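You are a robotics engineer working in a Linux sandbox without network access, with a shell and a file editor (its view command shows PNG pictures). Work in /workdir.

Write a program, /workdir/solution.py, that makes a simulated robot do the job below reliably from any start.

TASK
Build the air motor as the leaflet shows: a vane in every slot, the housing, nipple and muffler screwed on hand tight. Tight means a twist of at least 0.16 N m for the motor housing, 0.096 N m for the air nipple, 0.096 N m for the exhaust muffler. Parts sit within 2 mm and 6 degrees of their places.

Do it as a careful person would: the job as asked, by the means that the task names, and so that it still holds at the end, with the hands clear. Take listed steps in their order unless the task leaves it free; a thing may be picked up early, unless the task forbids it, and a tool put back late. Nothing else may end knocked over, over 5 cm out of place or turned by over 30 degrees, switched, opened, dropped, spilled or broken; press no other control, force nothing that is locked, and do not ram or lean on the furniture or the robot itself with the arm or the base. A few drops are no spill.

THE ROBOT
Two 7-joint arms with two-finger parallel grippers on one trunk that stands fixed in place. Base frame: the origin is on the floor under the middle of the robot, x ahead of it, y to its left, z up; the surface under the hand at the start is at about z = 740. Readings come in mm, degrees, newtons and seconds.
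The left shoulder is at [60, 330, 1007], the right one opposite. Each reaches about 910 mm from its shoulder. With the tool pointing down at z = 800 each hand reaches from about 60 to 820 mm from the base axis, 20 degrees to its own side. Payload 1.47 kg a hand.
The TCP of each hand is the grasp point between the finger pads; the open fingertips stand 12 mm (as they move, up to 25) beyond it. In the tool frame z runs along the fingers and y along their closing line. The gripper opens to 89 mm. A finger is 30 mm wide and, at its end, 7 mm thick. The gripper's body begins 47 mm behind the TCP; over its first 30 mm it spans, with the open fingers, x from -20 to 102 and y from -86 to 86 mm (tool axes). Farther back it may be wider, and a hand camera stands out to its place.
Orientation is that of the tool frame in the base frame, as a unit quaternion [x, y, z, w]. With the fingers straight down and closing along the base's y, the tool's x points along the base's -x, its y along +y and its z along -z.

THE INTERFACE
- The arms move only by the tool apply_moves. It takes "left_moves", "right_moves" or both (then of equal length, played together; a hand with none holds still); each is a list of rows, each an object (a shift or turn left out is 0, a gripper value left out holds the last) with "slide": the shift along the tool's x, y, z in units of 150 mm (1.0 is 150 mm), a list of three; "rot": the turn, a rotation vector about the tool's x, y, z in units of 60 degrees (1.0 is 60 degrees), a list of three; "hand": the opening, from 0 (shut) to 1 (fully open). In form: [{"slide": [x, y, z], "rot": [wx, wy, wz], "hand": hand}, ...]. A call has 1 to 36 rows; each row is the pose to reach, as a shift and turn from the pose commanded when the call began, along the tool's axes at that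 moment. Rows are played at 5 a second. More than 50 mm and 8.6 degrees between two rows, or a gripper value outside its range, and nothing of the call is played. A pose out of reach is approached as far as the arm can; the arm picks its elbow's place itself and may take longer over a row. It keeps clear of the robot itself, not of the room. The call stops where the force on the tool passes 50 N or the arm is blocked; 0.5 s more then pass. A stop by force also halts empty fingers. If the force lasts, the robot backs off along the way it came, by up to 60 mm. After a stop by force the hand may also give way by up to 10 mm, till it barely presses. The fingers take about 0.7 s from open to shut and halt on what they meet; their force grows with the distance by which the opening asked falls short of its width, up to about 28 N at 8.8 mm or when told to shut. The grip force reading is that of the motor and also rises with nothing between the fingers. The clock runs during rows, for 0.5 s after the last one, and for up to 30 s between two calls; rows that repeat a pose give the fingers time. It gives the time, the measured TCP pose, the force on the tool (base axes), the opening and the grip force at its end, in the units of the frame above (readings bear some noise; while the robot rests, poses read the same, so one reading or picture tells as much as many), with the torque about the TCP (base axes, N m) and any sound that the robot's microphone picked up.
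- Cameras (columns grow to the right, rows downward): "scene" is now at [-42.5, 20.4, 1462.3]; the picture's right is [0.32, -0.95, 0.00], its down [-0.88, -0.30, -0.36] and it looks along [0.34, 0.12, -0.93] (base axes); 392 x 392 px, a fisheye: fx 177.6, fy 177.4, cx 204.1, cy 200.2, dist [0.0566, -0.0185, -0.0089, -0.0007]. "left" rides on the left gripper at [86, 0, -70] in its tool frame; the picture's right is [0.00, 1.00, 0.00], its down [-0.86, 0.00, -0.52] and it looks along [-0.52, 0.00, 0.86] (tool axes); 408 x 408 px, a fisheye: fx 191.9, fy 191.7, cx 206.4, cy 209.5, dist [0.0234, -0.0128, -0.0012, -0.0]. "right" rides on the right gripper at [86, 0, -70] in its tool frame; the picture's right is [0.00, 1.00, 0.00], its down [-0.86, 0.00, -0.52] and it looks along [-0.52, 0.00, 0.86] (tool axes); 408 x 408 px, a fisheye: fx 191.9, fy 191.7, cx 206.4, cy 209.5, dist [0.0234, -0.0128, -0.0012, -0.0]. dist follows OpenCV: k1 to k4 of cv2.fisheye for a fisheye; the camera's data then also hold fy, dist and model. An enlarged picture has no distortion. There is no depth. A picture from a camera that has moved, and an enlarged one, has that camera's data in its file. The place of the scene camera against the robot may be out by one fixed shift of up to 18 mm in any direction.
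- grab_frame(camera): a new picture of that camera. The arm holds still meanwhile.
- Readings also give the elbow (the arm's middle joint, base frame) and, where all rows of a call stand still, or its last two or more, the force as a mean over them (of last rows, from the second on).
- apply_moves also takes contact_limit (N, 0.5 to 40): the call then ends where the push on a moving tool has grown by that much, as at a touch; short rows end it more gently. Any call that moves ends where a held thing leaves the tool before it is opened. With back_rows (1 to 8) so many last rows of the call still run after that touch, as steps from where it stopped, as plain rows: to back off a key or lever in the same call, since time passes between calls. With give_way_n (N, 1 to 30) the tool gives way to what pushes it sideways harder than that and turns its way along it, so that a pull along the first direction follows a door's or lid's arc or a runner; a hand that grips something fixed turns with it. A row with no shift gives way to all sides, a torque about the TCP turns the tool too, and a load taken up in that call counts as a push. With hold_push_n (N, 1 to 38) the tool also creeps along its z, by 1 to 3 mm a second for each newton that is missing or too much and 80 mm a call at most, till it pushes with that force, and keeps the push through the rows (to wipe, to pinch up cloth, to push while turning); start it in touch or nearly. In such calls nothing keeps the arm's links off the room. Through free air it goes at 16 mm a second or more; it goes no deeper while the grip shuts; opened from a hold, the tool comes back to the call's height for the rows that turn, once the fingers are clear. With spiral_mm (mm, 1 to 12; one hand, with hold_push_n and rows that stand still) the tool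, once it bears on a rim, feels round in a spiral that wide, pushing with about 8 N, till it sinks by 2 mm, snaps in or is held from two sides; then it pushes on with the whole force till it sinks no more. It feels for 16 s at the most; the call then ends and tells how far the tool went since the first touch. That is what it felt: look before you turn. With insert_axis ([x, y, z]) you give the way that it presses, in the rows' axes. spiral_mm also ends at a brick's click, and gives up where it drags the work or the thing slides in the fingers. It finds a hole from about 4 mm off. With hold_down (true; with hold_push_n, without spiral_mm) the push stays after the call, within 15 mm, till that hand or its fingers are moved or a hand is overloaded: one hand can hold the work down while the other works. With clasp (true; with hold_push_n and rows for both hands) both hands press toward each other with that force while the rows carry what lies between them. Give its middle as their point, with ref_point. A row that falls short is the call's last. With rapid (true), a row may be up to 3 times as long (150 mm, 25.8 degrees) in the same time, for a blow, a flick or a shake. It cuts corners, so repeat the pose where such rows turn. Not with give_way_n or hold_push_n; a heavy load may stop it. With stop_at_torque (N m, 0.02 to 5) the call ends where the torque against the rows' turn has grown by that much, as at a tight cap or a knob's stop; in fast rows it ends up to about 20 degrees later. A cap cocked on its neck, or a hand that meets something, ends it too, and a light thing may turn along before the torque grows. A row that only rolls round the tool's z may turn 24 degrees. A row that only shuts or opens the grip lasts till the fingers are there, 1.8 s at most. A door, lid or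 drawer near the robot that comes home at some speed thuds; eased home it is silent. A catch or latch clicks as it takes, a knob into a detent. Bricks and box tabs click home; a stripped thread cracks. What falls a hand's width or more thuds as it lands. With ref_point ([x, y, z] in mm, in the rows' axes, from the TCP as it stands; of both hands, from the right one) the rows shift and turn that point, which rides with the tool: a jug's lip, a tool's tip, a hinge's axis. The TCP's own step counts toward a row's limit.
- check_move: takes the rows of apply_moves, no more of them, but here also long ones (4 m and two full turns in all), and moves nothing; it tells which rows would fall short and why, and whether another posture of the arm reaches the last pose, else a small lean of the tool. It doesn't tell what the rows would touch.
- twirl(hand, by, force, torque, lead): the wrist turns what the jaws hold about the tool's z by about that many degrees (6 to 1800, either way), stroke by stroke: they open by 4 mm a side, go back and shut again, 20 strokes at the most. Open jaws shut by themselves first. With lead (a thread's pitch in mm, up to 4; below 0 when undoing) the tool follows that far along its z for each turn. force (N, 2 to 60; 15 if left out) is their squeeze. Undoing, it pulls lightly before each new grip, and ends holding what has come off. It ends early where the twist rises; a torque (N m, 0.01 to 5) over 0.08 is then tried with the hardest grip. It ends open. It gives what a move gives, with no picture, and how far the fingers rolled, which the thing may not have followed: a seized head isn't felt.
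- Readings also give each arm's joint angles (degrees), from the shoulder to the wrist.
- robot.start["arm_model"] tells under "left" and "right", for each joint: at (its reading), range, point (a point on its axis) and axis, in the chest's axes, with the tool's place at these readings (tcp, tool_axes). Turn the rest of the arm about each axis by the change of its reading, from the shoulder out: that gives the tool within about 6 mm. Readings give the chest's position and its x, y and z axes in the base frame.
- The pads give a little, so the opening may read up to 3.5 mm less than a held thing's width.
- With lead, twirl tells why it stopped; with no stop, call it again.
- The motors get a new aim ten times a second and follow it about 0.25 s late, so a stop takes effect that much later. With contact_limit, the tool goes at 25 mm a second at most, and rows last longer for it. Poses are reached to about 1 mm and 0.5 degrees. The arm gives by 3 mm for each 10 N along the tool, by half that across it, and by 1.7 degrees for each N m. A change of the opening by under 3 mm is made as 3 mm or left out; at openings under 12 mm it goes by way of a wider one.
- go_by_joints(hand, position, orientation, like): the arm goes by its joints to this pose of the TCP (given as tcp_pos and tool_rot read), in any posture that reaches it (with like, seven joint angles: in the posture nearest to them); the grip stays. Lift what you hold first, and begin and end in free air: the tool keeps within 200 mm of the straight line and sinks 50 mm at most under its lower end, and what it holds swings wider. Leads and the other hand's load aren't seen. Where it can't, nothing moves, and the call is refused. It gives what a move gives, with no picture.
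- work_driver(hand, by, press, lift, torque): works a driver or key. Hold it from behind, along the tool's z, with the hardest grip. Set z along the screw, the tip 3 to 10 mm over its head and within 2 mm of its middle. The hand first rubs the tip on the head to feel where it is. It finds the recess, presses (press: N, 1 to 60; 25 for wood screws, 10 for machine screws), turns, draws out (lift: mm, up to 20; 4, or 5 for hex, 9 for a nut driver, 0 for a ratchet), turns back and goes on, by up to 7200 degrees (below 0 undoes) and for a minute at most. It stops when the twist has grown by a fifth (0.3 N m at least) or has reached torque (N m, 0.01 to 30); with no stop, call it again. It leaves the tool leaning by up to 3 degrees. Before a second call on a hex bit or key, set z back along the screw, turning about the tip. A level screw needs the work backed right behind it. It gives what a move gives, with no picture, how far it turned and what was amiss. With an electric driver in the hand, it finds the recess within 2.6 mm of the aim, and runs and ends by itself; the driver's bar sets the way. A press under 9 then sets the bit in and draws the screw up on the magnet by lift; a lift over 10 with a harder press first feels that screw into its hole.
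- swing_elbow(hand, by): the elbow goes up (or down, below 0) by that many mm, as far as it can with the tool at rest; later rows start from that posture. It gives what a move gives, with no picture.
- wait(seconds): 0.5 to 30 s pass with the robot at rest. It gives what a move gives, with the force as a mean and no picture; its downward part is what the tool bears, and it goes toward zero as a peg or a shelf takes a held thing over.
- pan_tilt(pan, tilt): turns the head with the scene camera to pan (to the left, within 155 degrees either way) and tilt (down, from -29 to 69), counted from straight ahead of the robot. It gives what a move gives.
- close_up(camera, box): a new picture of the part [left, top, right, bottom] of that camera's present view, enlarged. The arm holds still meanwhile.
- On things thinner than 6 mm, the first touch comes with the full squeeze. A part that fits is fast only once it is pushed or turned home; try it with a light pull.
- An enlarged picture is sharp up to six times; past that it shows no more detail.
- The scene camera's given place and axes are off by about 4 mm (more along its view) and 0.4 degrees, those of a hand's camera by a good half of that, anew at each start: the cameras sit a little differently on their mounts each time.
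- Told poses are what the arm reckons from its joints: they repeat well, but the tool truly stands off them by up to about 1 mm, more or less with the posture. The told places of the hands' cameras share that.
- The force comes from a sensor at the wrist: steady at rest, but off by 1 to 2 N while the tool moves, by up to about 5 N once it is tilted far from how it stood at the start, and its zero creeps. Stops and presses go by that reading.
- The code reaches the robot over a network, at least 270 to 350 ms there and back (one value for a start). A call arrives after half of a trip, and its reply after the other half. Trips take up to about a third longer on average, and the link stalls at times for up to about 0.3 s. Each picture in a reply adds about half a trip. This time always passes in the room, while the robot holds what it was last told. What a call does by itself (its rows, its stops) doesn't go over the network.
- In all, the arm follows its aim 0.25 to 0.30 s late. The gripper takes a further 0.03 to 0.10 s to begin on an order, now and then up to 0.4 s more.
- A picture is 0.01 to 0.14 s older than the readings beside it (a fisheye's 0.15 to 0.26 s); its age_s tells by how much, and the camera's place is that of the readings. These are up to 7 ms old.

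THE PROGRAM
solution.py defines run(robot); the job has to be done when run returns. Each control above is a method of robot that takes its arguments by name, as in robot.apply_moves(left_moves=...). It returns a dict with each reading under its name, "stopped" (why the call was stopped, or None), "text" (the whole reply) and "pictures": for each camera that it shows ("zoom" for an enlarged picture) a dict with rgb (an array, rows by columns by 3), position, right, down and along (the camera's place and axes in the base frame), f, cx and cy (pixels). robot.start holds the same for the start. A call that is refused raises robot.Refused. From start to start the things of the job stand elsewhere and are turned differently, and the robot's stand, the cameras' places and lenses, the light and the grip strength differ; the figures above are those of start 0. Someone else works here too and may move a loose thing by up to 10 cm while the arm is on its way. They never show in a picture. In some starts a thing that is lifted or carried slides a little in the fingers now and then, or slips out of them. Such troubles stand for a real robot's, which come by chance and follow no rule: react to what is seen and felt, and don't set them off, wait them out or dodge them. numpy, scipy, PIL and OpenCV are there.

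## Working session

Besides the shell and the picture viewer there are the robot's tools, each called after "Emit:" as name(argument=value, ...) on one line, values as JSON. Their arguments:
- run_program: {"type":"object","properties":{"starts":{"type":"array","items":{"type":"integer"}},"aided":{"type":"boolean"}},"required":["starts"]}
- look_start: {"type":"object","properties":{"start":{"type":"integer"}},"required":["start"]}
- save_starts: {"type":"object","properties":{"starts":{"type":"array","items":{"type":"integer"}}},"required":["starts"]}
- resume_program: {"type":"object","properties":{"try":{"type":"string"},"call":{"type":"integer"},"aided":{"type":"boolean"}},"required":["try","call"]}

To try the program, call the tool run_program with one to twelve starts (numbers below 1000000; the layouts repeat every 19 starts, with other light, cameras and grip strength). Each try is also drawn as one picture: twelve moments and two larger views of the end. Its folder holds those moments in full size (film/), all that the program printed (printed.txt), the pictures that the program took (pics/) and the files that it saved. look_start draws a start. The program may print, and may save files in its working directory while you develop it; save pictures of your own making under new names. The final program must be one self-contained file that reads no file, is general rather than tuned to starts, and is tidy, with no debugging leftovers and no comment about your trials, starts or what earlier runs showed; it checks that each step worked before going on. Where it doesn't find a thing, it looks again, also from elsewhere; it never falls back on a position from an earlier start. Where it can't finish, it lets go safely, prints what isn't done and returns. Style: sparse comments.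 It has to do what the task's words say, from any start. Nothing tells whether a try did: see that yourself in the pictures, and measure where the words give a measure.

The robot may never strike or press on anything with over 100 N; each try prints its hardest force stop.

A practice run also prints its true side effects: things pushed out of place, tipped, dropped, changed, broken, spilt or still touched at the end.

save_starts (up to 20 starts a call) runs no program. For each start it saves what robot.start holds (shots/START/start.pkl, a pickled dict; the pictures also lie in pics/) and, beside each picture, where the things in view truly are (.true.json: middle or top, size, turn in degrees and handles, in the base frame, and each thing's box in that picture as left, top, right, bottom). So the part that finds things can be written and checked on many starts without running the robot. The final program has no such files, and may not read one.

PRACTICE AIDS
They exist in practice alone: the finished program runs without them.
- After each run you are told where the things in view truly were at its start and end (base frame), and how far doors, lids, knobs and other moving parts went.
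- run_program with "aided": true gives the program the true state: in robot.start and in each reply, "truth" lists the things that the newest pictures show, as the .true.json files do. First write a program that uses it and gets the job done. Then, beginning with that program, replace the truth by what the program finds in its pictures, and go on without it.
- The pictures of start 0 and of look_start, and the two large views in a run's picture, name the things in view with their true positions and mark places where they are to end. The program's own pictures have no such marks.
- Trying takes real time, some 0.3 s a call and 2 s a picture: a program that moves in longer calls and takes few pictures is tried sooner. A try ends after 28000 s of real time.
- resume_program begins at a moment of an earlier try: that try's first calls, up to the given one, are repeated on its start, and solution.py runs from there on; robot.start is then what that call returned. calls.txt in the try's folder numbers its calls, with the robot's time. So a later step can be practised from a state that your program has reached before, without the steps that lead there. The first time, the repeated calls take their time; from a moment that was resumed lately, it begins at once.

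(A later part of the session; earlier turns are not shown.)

```bash
cd /workdir && cat src/c_zfind.py src/d_arm.py
```

```text
# ---------------------------------------------------------------- finding things on the bench

def spins(period, step):
    return [turn(Z * a) for a in np.arange(0, period or 1, step)]


def resting(shape, lean, height, rolls=(0,), step=7.5):
    """Poses of a shape that leans over by an angle, with its middle at a height above the origin."""
    return [S @ shift(z=height) @ turn(X * lean) @ turn(Z * roll) @ shift(z=-shape.height / 2)
            for S in spins(360, step) for roll in rolls]


# How each thing shows up from afar: its colour, the level and size of that patch, and its poses about the patch.
LOOKS = {
    MANIFOLD: ('bright', DECK, 60, spins(180, 5)),
    VANE_RACK: ('brown', 16, 90, [turn(Z * a) for a in range(-6, 7, 2)]),
    BEARING_RACK: ('brown', 15, 100, [turn(Z * a) for a in range(-6, 7, 2)]),
    HOUSING: ('red', 40, 36, spins(60, 10)),
    PLATE: ('brass', 8, 29, [shift()]),
    LINER: ('dark', 20, 32, spins(360, 45)),
    ROTOR: ('steel', 38, 24, spins(60, 10) + resting(ROTOR, 27, 37.6, (0, 20, 40), 30)),
    MUFFLER: ('brass', 9, 15, resting(MUFFLER, 96, 8.2)),
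    NIPPLE: ('steel', 9, 15, resting(NIPPLE, 90, 8.5, (0, 30))),
    BEARING: ('blue and steel', 8, 12, [shift()]),
    VANE: ('umber', 2, 10, []),
}
# How a part may lie after a fall: its greatest lean, the step between leans, and its turns about its own axis.
TUMBLES = {HOUSING: (180, 15, (0, 30)), PLATE: (180, 15, (0,)), LINER: (90, 15, (0, 120, 240)), ROTOR: (120, 12, (0, 30)),
           MUFFLER: (120, 12, (0, 30)), NIPPLE: (120, 10, (0, 30)), BEARING: (90, 15, (0,)), VANE: (90, 10, (0, 45, 90, 135))}
IN_RING = Shape('ring').ring(DECK, 10.5, x=PORT_X).hull
END_FOR_END = shift(z=28.9) @ turn(X * 180)
ANY_POSE = (9, 9, 9, 15, 15, 15)


def middle_of(shape, T):
    return apply(T, Z * shape.height / 2)


def room(points, things, most=30.0):
    """How far each point is from the nearest of the things."""
    gaps = np.full(points.shape[:-1], float(most))
    for shape, T in things:
        near = norm(points - middle_of(shape, T), axis=-1) < math.hypot(shape.radius, shape.height / 2) + 1.5 * most
        if near.any():
            gaps[near] = np.minimum(gaps[near], shape.distance(apply(inv(T), points[near])))
    return gaps


def sure(shape):
    """The score from which a fit is believed; the nipple is nearly as grey as the bench."""
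    return {NIPPLE: 0.4, BEARING: 0.58}.get(shape, 0.45)


def is_square(shape, T):
    """Whether a thing rests on a level face."""
    return tilt(T) < 4 or shape is VANE and abs(T[2, :3]).max() > 0.99


def lies_level(shape, T):
    return shape in (NIPPLE, MUFFLER) and 84 < tilt(T) < 102


def underside(shape, T):
    """The level on which a thing rests; a lying hexagon is taken to rest on a flat."""
    return apply(T, Z * 14.5)[2] - 8.55 if lies_level(shape, T) else apply(T, shape.hull)[:, 2].min()


def leeway(shape, T):
    """How far a thing that rests on the bench may differ from a pose that was tried."""
    return (9, 9, 0.15, 0.2, 0.2, 15) if is_square(shape, T) else (9, 9, 0.7, 3, 3, 15)


def levelled(shape, T, bench):
    """A pose that was seen nearly level, or nearly on the bench, made exactly so."""
    if is_square(shape, T):
        k, middle = abs(T[2, :3]).argmax(), middle_of(shape, T)
        T = pose(middle) @ turn(np.degrees(np.cross(T[:3, k] * np.sign(T[2, k]), Z))) @ pose(-middle) @ T
    height = underside(shape, T) - bench
    return shift(z=-height) @ T if height < 1.5 else T


def hole_score(view, shape, T):
    """How well a picture shows the dowel hole of a liner or end plate where a pose has it."""
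    hole = Shape('hole').ring(36 if shape is LINER else 6, 2.65, x=PIN_X).edges[0]
    return view.match(hole, T, blur=view.scale(spot(T)) * 0.25)[0]


def find_hole(view, shape, T, angles):
    return max((T @ turn(Z * a) for a in angles), key=lambda S: hole_score(view, shape, S))


def patches(view, shape, bench, wanted, known, count):
    """The most telling patches of a shape's colour and size that the known things don't account for."""
    colour, level, size, _ = LOOKS[shape]
    span = np.arange(-400, 400, 2.0)
    cells = view.on_level(np.full(2, view.size / 2), bench + level) + grid(span, span, [0]).reshape(len(span), -1, 3)
    pixels = view.project(cells)
    mask = sample(view.colours[colour] * view.mask, pixels) * view.shows(pixels) * wanted(cells)
    mask[mask > 0] *= view.unhidden(view.on_level(pixels[mask > 0], bench), known, 3)
    patch = cv2.GaussianBlur(mask, (0, 0), size / 3.3) - cv2.GaussianBlur(mask, (0, 0), size / 1.6)
    peaks = (patch == cv2.dilate(patch, np.ones((size // 2 * 2 + 1,) * 2))) & (patch > 0.02)
    return pixels[peaks][np.argsort(-patch[peaks])[:count]]


def footing(view, pixel, shape, bench, known):
    """Where a shape that shows at a pixel rests, be it on the bench or on one of the known things."""
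    points = np.array([view.on_level(pixel, bench + z) for z in np.arange(LOOKS[shape][1], 130, 2)])
    return points[view.unhidden(points, known).argmax()] - Z * LOOKS[shape][1]


def credit(view, shape, T, known):
    """1 for a pose in plain sight, less where known things hide most of it and 0 where it cannot be."""
    points = apply(T, view.edges(shape, T)[:, :3])
    if not len(points) or (room(apply(T, shape.hull), known, 1) < 0.5).mean() > 0.7:
        return 0.0
    if shape is VANE and view.share('umber', apply(T, grid([-2, 2], [0], range(14, 35, 3)))) < 0.4:
        return 0.0
    return min(1.0, view.unhidden(points, known).mean() / 0.6)


def relief(centre, reach, bench, known):
    """A function that tells the height of the bench or of what stands on it, thin things aside."""
    span = np.arange(-reach, reach, 2.0)
    cells = grid(span, span, np.arange(0, 100, 2.0)) + np.r_[centre[:2], bench]
    heights = np.where(room(cells, known, 1) < 0.5, cells[:, 2], bench).reshape(len(span), len(span), -1).max(2)
    heights = cv2.erode(heights.T.astype(np.float32), np.ones((3, 3)))
    return lambda points: sample(heights, (points[..., :2] - centre[:2] + reach) / 2)


def likely_poses(view, shape, seed, radius, bench, known):
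    """Out of all the ways in which a part may rest near a seed point, the ones that suit a picture best."""
    most, stride, rolls = TUMBLES[shape]
    height = relief(seed, radius + shape.radius + shape.height / 2, bench, known)
    step = max(1.2, shape.radius / 11, radius / 22)
    shifts, found = disc(radius, step), [(-1, pose(seed))]
    for lean in range(0, most + 1, stride):
        for T in resting(shape, lean, 0, rolls, stride / max(math.sin(math.radians(lean)), 0.3)):
            points = apply(pose(seed) @ T, shape.hull[::1 + len(shape.hull) // 60])
            rises = (height(points + shifts[:, None]) - points[:, 2]).max(1)
            T = pose(seed + Z * rises[len(rises) // 2]) @ T
            shifts[:, 2] = rises - rises[len(rises) // 2]
            rows = view.edges(shape, T, (), 150)
            if len(rows) > 12:
                scores = view.match(rows, T, shifts, 0.6 * step * view.scale(spot(T)))
                found.append((scores.max() * math.sqrt(len(rows)), pose(shifts[scores.argmax()]) @ T))
    return [T for _, T in sorted(found, key=lambda item: -item[0])[:25]]


def fullest_fit(views, shape, fits):
    """Of fits in unlike poses, the one that accounts for the most."""
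    return max(fits, key=lambda item: item[1] * math.sqrt(sum(len(view.edges(shape, item[0])) for view in views)))


def recognise(views, shape, poses, radius, known, depth=0):
    """Pose and score of the shape within radius of one of the poses, and within depth of its level."""
    view = views[0]
    step = float(np.clip(max(2.2 / view.scale(spot(poses[0])), radius / (10 if depth else 16)), 1, 4))
    shifts = np.vstack([disc(radius, step) + Z * z for z in np.linspace(-depth, depth, 1 + int(depth / step))])
    found, starts = [(poses[0], 0.0)], search(views, shape, poses, shifts, (), step / 2, 6)
    if shape is NIPPLE:
        starts += [T @ END_FOR_END for T in starts[:3] if abs(tilt(T) - 90) < 25]
    for T in starts:
        spread = ANY_POSE if depth else leeway(shape, T)
        if shape in (LINER, PLATE) and tilt(T) < 45:
            T = find_hole(view, shape, fit(views, shape, T, spread, known, 0.6 + step)[0], range(0, 360, 2))
        T, score = fit(views, shape, T, spread, known, 0.6 + step)
        if shape is MANIFOLD:
            T = max((T, T @ turn(Z * 180)), key=lambda S: view.share('red', apply(S, IN_RING)))
        found.append((T, score * credit(view, shape, T, known)))
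    return fullest_fit(views, shape, found)


def find_stand(view, shape, near):
    """A leaflet stand by its front edge: the first of the clearest long edges behind the given point."""
    offsets, yaws = np.arange(0, 140.0, 0.5), np.arange(-22, 22.1, 0.5)
    scores = np.array([view.match(shape.edges[0], pose(near) @ turn(Z * yaw), offsets[:, None] * X) for yaw in yaws])
    first = np.argmax(scores.max(0) > 0.96 * scores.max())
    return scores.max(), pose(near + X * (offsets[first] - 4)) @ turn(Z * yaws[scores[:, first].argmax()])


# ---------------------------------------------------------------- arms

FULL_OPENING = 89.0
CAMERA_MOUNT = pose((85.6, 0, -70.2)) @ turn(Y * -31.3) @ turn(Z * 90)
EASY_POSTURE = np.array([0, 10, 0, 110, 0, 90, 0.0])


class Kinematics:
    """The kinematics of one arm."""

    def __init__(self, start, side):
        model = start['arm_model'][side]
        chest = pose(start['chest position'], np.array(start['chest axes']).T)
        self.at, self.limits = np.array(model['at']), np.array(model['range'])
        self.points = apply(chest, model['point'])
        self.axes = unit(np.array(model['axis']) @ chest[:3, :3].T)
        self.tool = chest @ pose(model['tcp'], np.array(model['tool_axes']).T)
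        self.shoulder = self.points[0]

    def forward(self, joints):
        T, points, axes = np.eye(4), [], []
        for point, axis, change in zip(self.points, self.axes, joints - self.at):
            points.append(apply(T, point))
            axes.append(T[:3, :3] @ axis)
            S = turn(axis * change)
            S[:3, 3] = point - S[:3, :3] @ point
            T = T @ S
        return T @ self.tool, np.array(points), np.array(axes)

    def solve(self, goal):
        """Joint angles for a tool pose, or None where it is out of reach."""
        joints = EASY_POSTURE.copy()
        T, _, axes = self.forward(joints)
        joints[0] = heading(spot(goal) - self.shoulder) * axes[0, 2]
        joints[6] = wrap(yaw_of(goal) - yaw_of(T) - joints[0] * axes[0, 2]) * np.sign(axes[6, 2])
        for _ in range(25):
            T, points, axes = self.forward(joints)
            error = np.r_[(spot(goal) - spot(T)) / 300, np.radians(turn_of(goal @ inv(T)))]
            if norm(error) < 2e-3:
                joints[6] = wrap(joints[6])
                return joints
            J = np.c_[np.cross(axes, spot(T) - points) / 300, axes].T
            change = np.degrees(J.T @ np.linalg.solve(J @ J.T + 1e-3 * np.eye(6), error))
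            joints += change * min(1, 25 / abs(change).max())
        return None

    def slack(self, goal):
        """Degrees left to the nearest joint limit; below 0 where the pose is not well within reach."""
        joints = self.solve(pose(4 * unit((spot(goal) - self.shoulder) * [1, 1, 0])) @ goal)
        if joints is None:
            return -1.0
        return min((joints - self.limits[:, 0]).min(), (self.limits[:, 1] - joints).min())


class Arm:
    def __init__(self, link, side):
        self.link, self.side, self.sign = link, side, 1 if side == 'left' else -1
        self.kinematics = Kinematics(link.reading, side)
        self.mount, self.calibrated = CAMERA_MOUNT, False
        self.lens = link.reading['pictures'][side]
        self.home = pose((300, 450 * self.sign, 1000)) @ aim(90 * self.sign)
        self.aimed, self.asked = self.tool, FULL_OPENING

    def read(self, name):
        return np.array(self.link.reading[f'{self.side}_{name}'], float)

    @property
    def tool(self):
        return pose(self.read('tcp_pos'), Rotation.from_quat(self.read('tool_rot')).as_matrix())

    frame = tool

    @property
    def opening(self):
        return float(self.read('opening'))

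    @property
    def empty(self):
        """Whether the fingers have come as far as they were asked to."""
        return self.opening < self.asked + 1

    def stretch(self, tool):
        """How far the wrist is from the shoulder at a tool pose."""
        return norm(apply(tool, Z * -260) - self.kinematics.shoulder)

    def strain(self, tool):
        """Grows as the wrist gets far from the shoulder, and as the last joint nears the end of its range."""
        twist = abs(wrap(yaw_of(tool) - heading(spot(tool) - self.kinematics.shoulder)))
        return self.stretch(tool) / 80 + max(0, 35 - twist) / 2

    def within_reach(self, tool):
        """A tool pose, drawn toward the shoulder as far as it is beyond the stretched arm."""
        inward = unit((self.kinematics.shoulder - spot(tool)) * [1, 1, 0])
        drawn = (pose(inward * step) @ tool for step in range(0, 40, 4))
        return next((T for T in drawn if self.kinematics.solve(pose(-5 * inward) @ T) is not None), tool)

    def fingers(self, opening=None):
        return fingers_shape(round(self.opening if opening is None else opening)), self.tool

    def look(self, point, radius, masked=(-1, 1)):
        """An enlarged picture of the sphere about a point."""
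        Q = apply(inv(self.tool @ self.mount), point)
        middle = np.array([self.lens['cx'], self.lens['cy']]) + unit(Q[:2]) * self.lens['f'] * math.radians(angle(Q, Z))
        size = self.lens['rgb'].shape[0]
        half = int(np.clip(self.lens['f'] * math.atan2(radius, norm(Q)), 34, size / 2 - 1))
        u, v = np.clip(middle, half, size - half).astype(int).tolist()
        reply = self.link.ask('close_up', camera=self.side, box=[u - half, v - half, u + half, v + half])
        hand = hand_points(round(self.opening))
        fingers = [apply(self.tool, hand[(hand[:, 2] > -22) & (hand[:, 1] * k > 0)]) for k in masked]
        return View(reply['pictures']['zoom'], self.tool @ self.mount, fingers)

    def calibrate(self):
        """Finds where the camera really sits from the outline of the open fingers."""
        tool = self.tool
        views = [self.look(apply(tool, (0, y, 2)), 26, ()) for y in (-47, 47)]
        shifts = grid(*[np.arange(-9, 9.1, 1.0)] * 3) @ tool[:3, :3].T
        scores = sum(view.match(view.edges(OPEN_FINGERS, tool), tool, shifts, 4) for view in views)
        T, score = fit(views, OPEN_FINGERS, pose(shifts[scores.argmax()]) @ tool, (9, 9, 9, 0.25, 0.25, 0.25), reach=1.2)
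        if score > 0.7:
            self.mount, self.calibrated = inv(T) @ tool @ self.mount, True

    def nudge(self, steps, opening=None, **options):
        """Runs through poses given from the last commanded one, one a row; True unless the move was stopped."""
        hand = {} if opening is None else {'hand': min(1.0, opening / FULL_OPENING)}
        self.asked = self.asked if opening is None else opening
        for first in range(0, len(steps), 36):
            base = inv(steps[first - 1]) if first else np.eye(4)
            rows = [{'slide': (spot(base @ T) / 150).tolist(), 'rot': (turn_of(base @ T) / 60).tolist(), **hand}
                    for T in steps[first:first + 36]]
            if self.link.call('apply_moves', **{f'{self.side}_moves': rows}, **options)['stopped']:
                self.aimed = self.tool
                return False
        miss = inv(self.aimed @ steps[-1]) @ self.tool
        share = 0.35 if norm(spot(miss)) < 1.5 and norm(turn_of(miss)) < 1 else 1
        self.aimed = self.aimed @ steps[-1] @ pose(share * spot(miss)) @ turn(share * turn_of(miss))
        return True

    def play(self, poses, opening=None, **options):
        return self.nudge([inv(self.aimed) @ T for T in poses], opening, **options)

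    def go(self, poses, opening=None):
        if not self.play(poses, opening):
            raise Trouble(f'the {self.side} arm stopped on its way: {self.link.reading["stopped"]}')

    def route(self, start, goal, step=45.0):
        """Rows from pose to pose, turning the way that keeps the last joint within its range."""
        spin = wrap(yaw_of(goal) - yaw_of(start))
        way = spot(goal) - spot(start)
        ends = [self.kinematics.solve(T) for T in (start, goal)] if abs(spin) > 25 or norm(way[:2]) > 60 else [None]
        if all(joints is not None for joints in ends):
            wrist = (ends[1][6] - ends[0][6]) * self.sign
            spin = wrist + wrap(spin - wrist)
        lean = turn_of(inv(turn(Z * spin) @ start) @ goal)
        count = max(1, math.ceil(norm(way) / step), math.ceil((abs(spin) + norm(lean)) / 8))
        return [pose(spot(start) + t * way, (turn(Z * spin * t) @ start @ turn(lean * t))[:3, :3])
                for t in np.arange(1, count + 1) / count]

    def move(self, goal, opening=None, step=45.0, rest=0, **options):
        return self.play(self.route(self.aimed, goal, step) + [goal] * rest, opening, **options)

    def lift(self, height, step, rest=0):
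        goal = shift(z=height) @ self.aimed
        self.go(self.route(self.aimed, goal, step) + [goal] * rest)

    def settle(self, goal, **options):
        """Repeats a move that has missed, by way of a detour since the joints ignore very small steps."""
        for _ in range(2):
            if norm((spot(goal) - spot(self.tool)) * [1, 1, 0.7]) > 0.7 or norm(turn_of(inv(self.tool) @ goal)) > 0.6:
                self.play(self.route(self.aimed, shift(z=2) @ goal, 10) + [goal] * 2, **options)

    def touch(self, depth, force=4):
        """Goes down slowly till the hand meets something; False where it doesn't."""
        return not self.play([shift(z=-z) @ self.aimed for z in np.arange(1, depth + 0.5)], contact_limit=force)

    def wiggle(self):
        """Circles by a hair while bearing down lightly, so that a part slides in over its chamfer."""
        steps = [turn(Z * 90 * k) @ shift(1, 0, -1 - k / 7) for k in range(8)] + [shift(z=-1.5)]
        self.play([pose(spot(S)) @ self.aimed for S in steps])

    def rub(self, radius, force):
        """Goes round in small circles while pushing down with a force."""
        steps = [pose(turn(Z * 45 * k)[:3, 0] * radius) for k in range(24)]
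        self.nudge(steps + [np.eye(4)] * 2, hold_push_n=force)
        self.aimed = self.tool

    def grip(self, opening):
        self.nudge([np.eye(4)], opening)
        return self.opening

    def withdraw(self):
        """Goes up and back to the waiting place without turning, and takes the posture with the widest reach there."""
        for mask in (Z, np.ones(3)):
            way = (spot(self.home) - spot(self.aimed)) * mask
            self.play([pose(way * t) @ self.aimed for t in np.linspace(0, 1, 2 + int(norm(way) / 30))[1:]])
            if mask is Z and self.read('joint angles')[1] > 0:
                self.link.call('swing_elbow', hand=self.side, by=150)
                self.aimed = self.tool
        with suppress(Trouble):
            self.link.call('go_by_joints', hand=self.side, position=spot(self.home).tolist(),
                           orientation=Rotation.from_matrix(self.home[:3, :3]).as_quat().tolist(),
                           like=self.kinematics.solve(self.home).tolist())
        self.aimed = self.tool

    def is_at(self, goal):
        return norm(spot(self.tool) - spot(goal)) < 6 and norm(turn_of(inv(self.tool) @ goal)) < 4


class Link:
    """The robot and its latest readings."""

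    def __init__(self, robot):
        self.robot, self.reading = robot, robot.start

    def call(self, name, **arguments):
        self.reading = self.ask(name, **arguments)
        return self.reading

    def ask(self, name, **arguments):
        try:
            return getattr(self.robot, name)(**arguments)
        except self.robot.Refused as refusal:
            raise Trouble(f'the robot refused: {refusal}') from refusal
```

```bash
cd /workdir && cat src/e_cell.py src/f_plan.py
```

```text
# ---------------------------------------------------------------- the bench and what is on it

SAFE_HEIGHT = 125.0
LOOSE_PARTS = (HOUSING, PLATE, LINER, ROTOR, MUFFLER, NIPPLE)


class Thing:
    """A shape at a pose; it moves along with its carrier, be that the manifold or a hand."""

    def __init__(self, shape, T, carrier=None):
        self.shape, self.mishaps, self.vain_searches = shape, 0, 0
        self.put(T, carrier)
        self.source = carrier, self.local

    def put(self, T, carrier=None):
        self.carrier, self.local, self.lost = carrier, inv(carrier.frame) @ T if carrier else T, False

    def rests_on(self, base):
        return self is base or isinstance(self.carrier, Thing) and self.carrier.rests_on(base)

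    @property
    def frame(self):
        return self.carrier.frame @ self.local if self.carrier else self.local

    @property
    def middle(self):
        return middle_of(self.shape, self.frame)


class Cell:
    """The arms, what they have seen on the bench, and the way between those things."""

    def __init__(self, robot):
        self.link = Link(robot)
        self.arms = [Arm(self.link, side) for side in ('left', 'right')]
        self.bench, self.centre, self.things = 740.0, None, []

    def all(self, shape):
        return [thing for thing in self.things if thing.shape is shape]

    def the(self, shape):
        return self.all(shape)[0]

    def carried(self, carrier):
        return [thing for thing in self.things if thing.carrier is carrier]

    def others(self, *skip):
        return [(thing.shape, thing.frame) for thing in self.things if thing not in skip and not thing.lost]

    def clearance(self, tools, opening, others):
        """For each tool pose the hand's gap to the others and to the bench; farther back it needs more."""
        hand = hand_points(round(opening))
        allowance = np.interp(-hand[:, 2], (-5, 25, 110), (0, 3, 8))
        points = np.array([apply(tool, hand) for tool in tools])
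        return (room(points, others) - allowance).min(1), (points[..., 2] - self.bench - allowance).min(1)

    def leaflets(self):
        return [(shape, T) for shape, T in self.others() if shape in (LEAFLET, LEAFLET_BACK)]

    def clear_of_stands(self, tools):
        return self.clearance(tools, FULL_OPENING, self.leaflets())[0].min() > 12

    def travel(self, arm, goal, opening=None):
        """Goes up, across and down to a tool pose, with the other arm out of the way."""
        for other in self.arms:
            if other is not arm and norm(spot(other.tool) - spot(other.home)) > 20:
                self.transit(other, other.home)
        self.transit(arm, goal, opening)

    def transit(self, arm, goal, opening=None):
        """Where the arm falls short on the way, it tries once more from a fresh posture."""
        ends = [apply(thing.local, [(0, 0, -5), (0, 0, thing.shape.height)]) for thing in self.carried(arm)]
        outline = np.vstack([hand_points(20), *ends])

        def ascent(T):
            top = shift(z=max(0, self.bench + SAFE_HEIGHT - apply(T, outline)[:, 2].min())) @ T
            return [T] + [arm.within_reach(S) for S in arm.route(T, top, 25) if top[2, 3] > T[2, 3]]

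        for _ in range(2):
            up, down = ascent(arm.aimed), ascent(goal)[::-1]
            if opening is not None and up[1:]:
                arm.go(up[1:])
                up = up[-1:]
            arm.go(up[1:] + self.crossing(arm, up[-1], down[0]) + down[:1] * 2, opening)
            if arm.is_at(down[0]):
                if down[1:]:
                    arm.go(down[1:] + [goal] * 2)
                if arm.is_at(goal):
                    return
            note('SHORT', arm.side, show(goal), show(arm.tool), arm.read('joint angles'))
            arm.withdraw()
        arm.kinematics.limits[6] *= 0.95
        raise Trouble(f'the {arm.side} arm fell short of its aim')

    def crossing(self, arm, start, end):
        """Rows between two raised poses, drawn back as far as the leaflets and the arm's reach need."""
        for back in (0, 40, 90, 150, 220):
            a, b = shift(-back) @ start, shift(-back) @ end
            rows = arm.route(a, b)
            if self.clear_of_stands(rows) and all(arm.kinematics.slack(T) > 0 for T in rows[::3]):
                break
        return arm.route(start, a) + rows + arm.route(b, end) if back else rows

    def see(self, arm, thing, radius=8.0, spread=None, guesses=(np.eye(4),)):
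        """Looks at a thing where it should be, and corrects its pose; gives the picture, or None where it isn't there."""
        shape, T = thing.shape, thing.frame
        view = arm.look(thing.middle, math.hypot(shape.radius, shape.height / 3) + radius + 3)
        others = self.others(thing) + [arm.fingers()]
        T, score = locate(view, shape, [T @ S for S in guesses], radius, spread or leeway(shape, T), others)
        note('see', view, thing, T, score, others)
        if score > sure(shape):
            thing.put(T, thing.carrier)
            return view
        return None

    def expect(self, arm, thing, *arguments):
        if not self.see(arm, thing, *arguments):
            thing.lost = True
            raise Trouble(f'the {thing.shape.name} is not where it was')

    def in_sight(self, arm, thing):
        """Whether most of a thing should show in an arm's camera."""
        lines = np.linspace(apply(thing.frame, thing.shape.hull[::7]), spot(arm.tool @ arm.mount), 60)[1:]
        return (room(lines, self.others(thing) + [arm.fingers()]).min(0) > 0).mean() > 0.5

    def see_manifold(self, arm):
        self.expect(arm, self.the(MANIFOLD), 6, (6, 6, 2, 0.3, 0.3, 8), [turn(Z * a) for a in (0, -7, 7, -15, 15)])

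    def see_held(self, arm, part):
        """Measures how a part sits in the fingers; False where it isn't there. A vane held flat hardly shows."""
        shape, T, axes = part.shape, part.frame, arm.tool[:3, :3]
        view = arm.look(part.middle, math.hypot(shape.radius, shape.height / 2) + 10)
        others = [] if shape is VANE else [arm.fingers()]
        flat = shape is VANE and abs(part.local[1, 1]) > 0.7
        spread = (1.5, 0.02, 0.6, 0.02, 1.5, 0.02) if flat else (1.5, 1, 0.3, 0.7, 1.5, 1)
        T, score = best_fit(fit([view], shape, T, spread, others, reach, axes=axes) for reach in (1, 2.5))
        if not flat:
            slid = [arm.tool @ shift(z=z) @ turn(Y * a) @ part.local for z, a in product((0, 2.5), (-4, 0, 4))]
            other, better = best_fit(fit([view], shape, S, (1, 1, 1.5, 0.7, 4, 2), others, 2, axes=axes) for S in slid)
            note('slid', score, better)
            if better > score + 0.04:
                T, score = other, better
        if shape in (LINER, PLATE):
            turned = find_hole(view, shape, T, np.arange(-10, 10.1, 0.5))
            note('hole', turn_of(inv(T) @ turned)[2], hole_score(view, shape, turned), hole_score(view, shape, T))
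            if hole_score(view, shape, turned) > max(0.22, hole_score(view, shape, T) + 0.1):
                T = turned
        note('held', view, part, T, score, others)
        if score > sure(shape) - 0.1:
            part.put(T, arm)
        return flat or score > sure(shape) - 0.1


# ---------------------------------------------------------------- looking for things

class Survey(Cell):
    def on_bench(self, points):
        """Which points lie on the part of the bench where the motor's parts can be."""
        off = points - self.centre
        return (abs(off[..., 0]) < 262) & (abs(off[..., 1]) < 500)

    def stations(self):
        """Hands and poses from which the bench around the manifold can be seen."""
        x, y, _ = self.centre
        places = [(arm, -55, dy) for arm in self.arms[::-1] for dy in (320, 80)]
        places += [(arm, dx, dy) for arm in self.arms for dx, dy in ((-150, -20), (-150, 200), (-100, 400))]
        return [(arm, shift(x + dx, y + dy * arm.sign, self.bench + 245) @ aim(90 * arm.sign)) for arm, dx, dy in places]

    def viewpoints(self, point, offsets, height):
        """The handier arm and the poses in which its camera, at the given offsets, has a free sight of a point."""
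        found = []
        for arm in sorted(self.arms, key=lambda arm: arm.stretch(pose(point) @ aim()) + 900 * len(self.carried(arm))):
            eyes = [np.r_[point[:2] + np.multiply(offset, (1, arm.sign)), self.bench + height] for offset in offsets]
            tools = [pose(eye) @ aim(90 * arm.sign) @ pose(-spot(arm.mount)) for eye in eyes
                     if room(np.linspace(point, eye, 40)[2:], self.others()).min() > 0]
            found.append((arm, [T for T in tools if arm.kinematics.slack(T) > 6 and self.clear_of_stands([T])]))
        return max(found, key=lambda item: min(len(item[1]), 3))

    def overview(self, arm, station, radius=215):
        self.travel(arm, station, None if self.carried(arm) else FULL_OPENING)
        if not arm.calibrated:
            arm.calibrate()
        return arm.look(np.r_[spot(station)[:2] + (10, 0), self.bench], radius)

    def walk_round(self, shape, T):
        """Brings a camera to up to three places apart, each with a free sight of a shape's top."""
        top = np.r_[middle_of(shape, T)[:2], apply(T, shape.hull)[:, 2].max()]
        arm, tools = self.viewpoints(top, grid((60, 0, -60, -120), (-60, 0, 60)), 215)
        tools.sort(key=lambda tool: norm(spot(tool @ arm.mount) - top))
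        visited = []
        for _ in tools[:3]:
            visited.append(max(tools, key=lambda tool: min([norm(spot(tool) - spot(S)) for S in visited] + [115])))
            self.travel(arm, visited[-1], None if self.carried(arm) else FULL_OPENING)
            yield arm

    def inspect(self, shape, poses, known, anyhow=False):
        """Pose and score of a shape near one of the poses, or lying anyhow there, from close pictures."""
        middle, radius = middle_of(shape, poses[0]), 14 + shape.radius / 5
        views = [arm.look(middle, shape.radius + shape.height / 3 + 25) for arm in self.walk_round(shape, poses[0])]
        if len(views) < 2:
            return poses[0], 0.0
        found = [recognise(views, shape, poses, radius, known, 12)]
        for view in views if anyhow else ():
            found.append(recognise(views, shape, likely_poses(view, shape, middle, radius, self.bench, known), 4, known, 4))
        T, score = fullest_fit(views, shape, found)
        note('inspect', views, Thing(shape, poses[0]), T, score, known)
        return levelled(shape, T, self.bench), score

    def pick_out(self, arm, view, shape, known, wanted=None, count=3):
        """The pose of a shape that rests on the bench in an overview; None where it isn't seen."""
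        def under(point):
            return [shift(*point[:2], self.bench) @ T for T in LOOKS[shape][3]]

        station, beside = arm.tool, known + [arm.fingers()]
        for pixel in patches(view, shape, self.bench, wanted or self.on_bench, beside, count):
            seed = footing(view, pixel, shape, self.bench, ())
            T, score = recognise([view], shape, under(seed), 6 + 0.7 * min(shape.radius, 90), beside)
            if shape in LOOSE_PARTS and score > (0.1 if shape is NIPPLE else 0.25):
                close = arm.look(middle_of(shape, T), shape.radius + shape.height / 3 + 25)
                T, score = recognise([close], shape, under(middle_of(shape, T)), 22, beside)
                note('confirm', close, Thing(shape, T), T, score, beside)
                if sure(shape) - 0.05 < score < sure(shape) + 0.12:
                    T, score = self.inspect(shape, under(middle_of(shape, T)), known)
                    if score <= sure(shape):
                        self.travel(arm, station)
            if score > sure(shape):
                return T
        return None

    def find_manifold(self, known=()):
        def ahead(points):
            return (abs(points[..., 0] - 620) < 260) & (abs(points[..., 1]) < 330)

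        left, right = self.arms
        for arm, x, y in ((left, 520, -30), (right, 520, 60), (left, 480, 150), (right, 480, -150)):
            view = self.overview(arm, shift(x, y, self.bench + 320) @ aim(90 * arm.sign), 300)
            T = self.pick_out(arm, view, MANIFOLD, list(known), ahead, 6)
            if T is not None:
                return T
        raise Trouble('the manifold is not to be seen')

    def find_furniture(self, arm):
        """Enters the rack and the leaflet stand on an arm's side, and the parts that the rack holds."""
        rack, stand = (VANE_RACK, LEAFLET) if arm.sign > 0 else (BEARING_RACK, LEAFLET_BACK)
        beside = self.centre + Y * 240 * arm.sign
        for station in [T for other, T in self.stations() if other is arm]:
            view = self.overview(arm, station)
            score, T = find_stand(view, stand, beside + X * 50)
            if not self.all(stand) and score > 0.6:
                self.things.append(Thing(stand, T))
            T = self.pick_out(arm, view, rack, self.others(), lambda points: norm(points - beside, axis=-1) < 200)
            if T is not None and arm.calibrated:
                if not self.all(stand):
                    self.things.append(Thing(stand, pose(beside + X * 60)))
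                self.things.append(Thing(rack, T))
                self.things += [Thing(shape, T @ place, self.the(rack)) for shape, place in RACK_PLACES[rack]]
                return
        raise Trouble(f'the {arm.side} rack is not to be seen')

    def survey(self):
        self.things = []
        for arm in self.arms:
            arm.withdraw()
        self.things.append(Thing(MANIFOLD, self.find_manifold()))
        self.centre = spot(self.the(MANIFOLD).frame) * [1, 1, 0] + Z * self.bench
        for arm in self.arms:
            self.find_furniture(arm)
        for arm, station in self.stations():
            view = self.overview(arm, station)
            for shape in LOOSE_PARTS:
                if not self.all(shape):
                    if not arm.is_at(station):
                        self.travel(arm, station)
                    T = self.pick_out(arm, view, shape, self.others())
                    self.things += [] if T is None else [Thing(shape, T)]
            missing = [shape.name for shape in LOOSE_PARTS if not self.all(shape)]
            if not missing:
                return
        raise Trouble('not found: ' + ', '.join(missing))

    def candidates(self, arm, view, thing):
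        """The likeliest poses of a lost part, from closer pictures of where it was and of patches of its colour."""
        shape, known = thing.shape, self.others(thing)
        alike = [(other, T) for other, T in known if other is shape] + self.leaflets()
        pixels = [pixel for masked in (known, alike)
                  for pixel in patches(view, shape, self.bench, self.on_bench, masked + [arm.fingers()], 3)]
        seeds = sorted((footing(view, pixel, shape, self.bench, known) for pixel in pixels),
                       key=lambda seed: norm((seed - thing.middle)[:2]))
        below = np.r_[thing.middle[:2], self.bench]
        if view.shows(view.project(below), 30):
            seeds.insert(1, below)
        found, radius = [], 26 + shape.radius / 2
        for k, seed in enumerate(seeds):
            if all(norm((seed - other)[:2]) > 12 for other in seeds[:k]) and all(score < 0.75 for _, score in found):
                close = arm.look(seed + Z * LOOKS[shape][1], radius + shape.radius + shape.height / 3)
                close.discount(known)
                found.append(recognise([close], shape, likely_poses(close, shape, seed, radius, self.bench, known), 4, known, 4))
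                note('confirm', close, Thing(shape, pose(seed)), *found[-1], known)
        found = [(T, score) for T, score in found if score > sure(shape) - 0.08 and self.on_bench(middle_of(shape, T))]
        return [T for T, _ in sorted(found, key=lambda item: -item[1])[:2]]

    def find_at(self, thing, base, place):
        """Looks for a lost part in or just above a place on the manifold or a rack."""
        shape, last = thing.shape, base.frame @ place
        leans = [np.eye(4)] + [S @ turn(X * 14) @ inv(S) for S in spins(360, 45)]
        poses = [pose(spot(last) + Z * z) @ lean @ pose(R=last[:3, :3]) @ S
                 for z, lean, S in product((6, 30), leans, spins(60 * (shape.period == 60), 10))]
        T, score = self.inspect(shape, poses, self.others(thing, *self.carried(thing)), True)
        if score > sure(shape):
            thing.put(T, base if norm(spot(T) - spot(last)) < 2.5 and tilt(T) < 5 else None)
        return not thing.lost

    def find_again(self, thing):
        """Looks for a lost thing, first around where it was."""
        shape, known = thing.shape, self.others(thing, *self.carried(thing))
        if shape is MANIFOLD:
            return thing.put(self.find_manifold(self.others(*(other for other in self.things if other.rests_on(thing)))))
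        base, place = (thing.carrier, thing.local) if thing.carrier else thing.source
        close = base and norm((spot(base.frame @ place) - thing.middle)[:2]) < 40
        if (close or base and thing.vain_searches) and self.find_at(thing, base, place):
            return
        near, tools = self.viewpoints(np.r_[thing.middle[:2], self.bench + 110], [(-20, -60), (-100, -60), (-160, -60)], 315)
        dismissed = []
        for arm, station in [(near, T) for T in tools[:2]] + self.stations():
            view = self.overview(arm, station)
            note('overview', view, thing)
            for guess in self.candidates(arm, view, thing):
                if all(norm(middle_of(shape, guess) - other) > 8 for other in dismissed):
                    T, score = self.inspect(shape, [guess], known, True)
                    if score > sure(shape):
                        return thing.put(T)
                    dismissed.append(middle_of(shape, guess))
        thing.vain_searches += 1
        raise (Trouble if thing.vain_searches < 2 else Impasse)(f'the {shape.name} is not to be seen')


# ---------------------------------------------------------------- choosing a hand and a grasp

# A low grasp has so little to hold that the fingertips go down till they touch what the part lies on.
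Grasp = namedtuple('Grasp', 'tool width opening cost low', defaults=(False,))
Plan = namedtuple('Plan', 'arm start grasp goal')

# Upright parts: the height of the fingertips on the part, its width there, and the opening to come down with.
HOLDS = {BEARING: (4, 26, 36), LINER: (16, 58, 70), ROTOR: (54, 9.9, 24), VANE: (27.5, 3, 14),
         PLATE: (7.5, 34, 46), HOUSING: (41, 64.7, 78), NIPPLE: (23, 12, 24), MUFFLER: (24, 14.5, 26)}
# Round parts that have fallen over: where along them they can be gripped, and their width there.
SIDE_HOLDS = {BEARING: [(4, 26)], LINER: [(18, 58), (30, 58)], ROTOR: [(28, 40), (68, 9.9)], PLATE: [(3, 58)],
              HOUSING: [(42, 64.7), (16, 64.7)], NIPPLE: [(14.5, 19)], MUFFLER: [(14.5, 19)]}
LEANS = {0: 0, 15: 8, -15: 8, 30: 20, -30: 20}
STEEP_LEANS = {30: 0, 37: 0, 45: 2, 53: 5, 60: 8}
CORNER = 11.5


def pinch(point, width, spin, pitch=0.0, along=0.0):
    """Tool pose that has a point between the pads, 5 mm behind their tips and at the given tool x."""
    return pose(point) @ aim(spin, pitch) @ shift(x=-along, z=5 - tip(width))


def lowered(tool, width, level):
    """A tool pose shifted along z till the lowest point of the fingers is at a level."""
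    hand = hand_points(round(width))
    return shift(z=level - apply(tool, hand[hand[:, 2] > 0])[:, 2].min()) @ tool


def twins(shape, T):
    """The poses that a part could just as well be said to have."""
    if shape in (VANE, LINER, BEARING):
        return [S for S in (T, T @ shift(z=shape.height) @ turn(X * 180)) if tilt(S) < 125]
    return [T]


def stands(shape, T):
    return min(map(tilt, twins(shape, T))) < (35 if shape is ROTOR else 8)


def upright_grasps(shape):
    level, width, opening = HOLDS[shape]
    spots = [(pitch, 0, cost) for pitch, cost in LEANS.items() if not pitch or shape is not BEARING]
    if shape is VANE:
        spots = [(pitch, along, cost + 12 * (along > 0)) for pitch, _, cost in spots for along in (-9, 9)]
    if shape is PLATE:
        spots = [(pitch, 9 * np.sign(pitch), cost) for pitch, _, cost in spots]
    for spin, (pitch, along, cost) in product(range(0, 360, 180 if shape is VANE else 15), spots):
        yield Grasp(pinch(Z * (level + 5), width, spin, pitch, along), width, opening, cost)


def end_grasps(shape, T):
    """Grasps of a lying round part by its two ends."""
    up = unit(T[2, :3] * [1, 1, 0])
    middle = pose(Z * shape.height / 2, np.c_[np.cross(Z, up), Z, up])
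    for spin, along, (pitch, cost) in product((0, 180), (0, -9, 9), LEANS.items()) if abs(tilt(T) - 90) < 13 else ():
        yield Grasp(middle @ pinch((0, 0, 0), shape.height, spin, pitch, along), shape.height,
                    shape.height + 7, 20 + cost + abs(along))


def tumbled_grasps(shape, T):
    """Grasps across a round part that lies anyhow, at any lean and as deep as may be."""
    for (level, width), lean, k, along, depth in product(SIDE_HOLDS[shape], range(-60, 61, 15), (-1, 1),
                                                         (0, -CORNER, CORNER), (3, 0, -2.5)):
        tool = pinch(Z * level, width, heading(T[2, :3]) + 90 + 90 * k, k * (tilt(T) - lean), along) @ shift(z=depth)
        yield Grasp(tool, width, width + 10, abs(lean) / 10 + abs(along) + 2 * (3 - depth) ** 2)
    yield from end_grasps(shape, T)


def fitting_grasps(shape, T):
    """Grasps of a lying fitting: by its top, leaning so that it can be stood up, by its hexagon, by one end or by both."""
    up, top = heading(T[2, :3]), 11.3 if shape is NIPPLE else 14.5
    grasps = list(end_grasps(shape, T))
    for (lean, cost), k in product(STEEP_LEANS.items(), (-1, 1)):
        level = 18.5 + 3.5 / math.cos(math.radians(lean)) + (21 - top) * math.tan(math.radians(lean))
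        grasps.append(Grasp(pinch(Z * level, top, up + 90 + 90 * k, k * lean, -CORNER * k), top, 26, cost))
    for z, k in product((15, 23, 7, 29, 0), (-1, 1)):
        grasps.append(Grasp(pinch(Z * z, 19, up + 90 + 90 * k, k * 90), 19, 26, abs(z - 15) / 3 - 5))
    for (z, side), lean, k in product(((2.5, -1), (38, 1)), (0, 15), (-1, 1)):
        grasps.append(Grasp(pinch(Z * z, 12.4, up + 90 + 90 * k, k * (90 + side * lean), side * CORNER * k), 12.4, 26, 25))
    return [grasp._replace(tool=inv(T) @ lowered(T @ grasp.tool, grasp.width, underside(shape, T) + 1.3)) for grasp in grasps]


def vane_grasps(T):
    """Grasps of a fallen vane with a corner of the leaning fingers: across it, which can stand it up, or by its ends."""
    k = int(abs(T[2, 1]) > abs(T[2, 0]))
    up, across = np.eye(3)[k] * np.sign(T[2, k]), (3, 10)[k]
    underside = pose(Z * VANE.height / 2 - up * (5, 1.5)[k], np.c_[Z, np.cross(up, Z), up])
    holds = [(x, 180, across, 0) for x in (13, 2, -10)] + [(0, 90, VANE.height, 30)]
    for (x, spin, width, cost), lean, side, gap in product(holds, (15, 30, 45, 60), (-1, 1), (10, 6)):
        tool = lowered(pinch(X * x, width, spin - 90 + 90 * side, side * lean, side * CORNER), width + gap, 1.3)
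        yield Grasp(underside @ tool, width, max(13, width + gap), cost + abs(lean - 40) / 3 + 20 - 2 * gap, True)


def grasps_of(shape, T):
    """The grasps of a part to which the open fingers can come straight down."""
    if tilt(T) < 4:
        return upright_grasps(shape)
    if stands(shape, T) or shape is VANE and tilt(T) < 25:
        grasps = upright_grasps(shape)
    elif shape is VANE:
        grasps = vane_grasps(T)
    else:
        grasps = fitting_grasps(shape, T) if lies_level(shape, T) else tumbled_grasps(shape, T)
    way = np.array([0, 8, 16, 24, 32])[:, None, None] * T[2, :3]
    return [grasp for grasp in grasps if shape.distance(apply(grasp.tool, hand_points(round(grasp.opening))) + way).min() > 1.8]


class Planner:
    """Rates tool poses for the things as they stand now."""

    def __init__(self, cell, *skip):
        self.cell, self.others, self.memory = cell, cell.others(*skip), {}

    def remember(self, rate, tool, detail):
        key = rate.__name__, (np.round(tool * [20, 20, 20, 2]) + 0.0).tobytes(), detail
        if key not in self.memory:
            self.memory[key] = rate(tool, detail)
        return self.memory[key]

    def tightness(self, tool, opening):
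        if angle(tool[:3, 2], -Z) > 65:
            return math.inf
        gaps, floor = self.cell.clearance([shift(z=z) @ tool for z in (0, 7, 25, 55, 85)], opening, self.others)
        return 40 / gaps[1:].min() if min(gaps.min(), floor[0]) > 0.7 else math.inf

    def reaches(self, tool, arm):
        return all(arm.kinematics.slack(shift(z=z) @ tool) > 6 for z in (0, 55))

    def best(self, options, arms=None):
        """The cheapest of the options (cost, [(tool, opening), ...], result) that some arm can work through."""
        rated = []
        for cost, stops, result in options:
            for tool, opening in stops:
                cost += self.remember(self.tightness, tool, opening) if cost < math.inf else 0
            if cost < math.inf:
                cost += abs(wrap(yaw_of(stops[0][0]) - yaw_of(stops[-1][0]))) / 90
                rated += [(cost + sum(arm.strain(tool) for tool, _ in stops), arm, stops, result)
                          for arm in arms or self.cell.arms if arms or not self.cell.carried(arm)]
        for _, arm, stops, result in sorted(rated, key=lambda item: item[0]):
            if all(self.remember(self.reaches, tool, arm) for tool, _ in stops):
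                return arm, result
        return None, None

    def carry(self, shape, T, goals):
        """A plan to take a shape from a pose to one of the goals (pose, cost), or None."""
        goals = [(goal, cost) for S, cost in goals for goal in twins(shape, S)]
        arm, choice = self.best(
            (grasp.cost + cost, [(start @ grasp.tool, grasp.opening), (goal @ grasp.tool, grasp.width + 7)], (start, grasp, goal))
            for start in twins(shape, T) for grasp in grasps_of(shape, start) for goal, cost in goals)
        return arm and Plan(arm, *choice)
```

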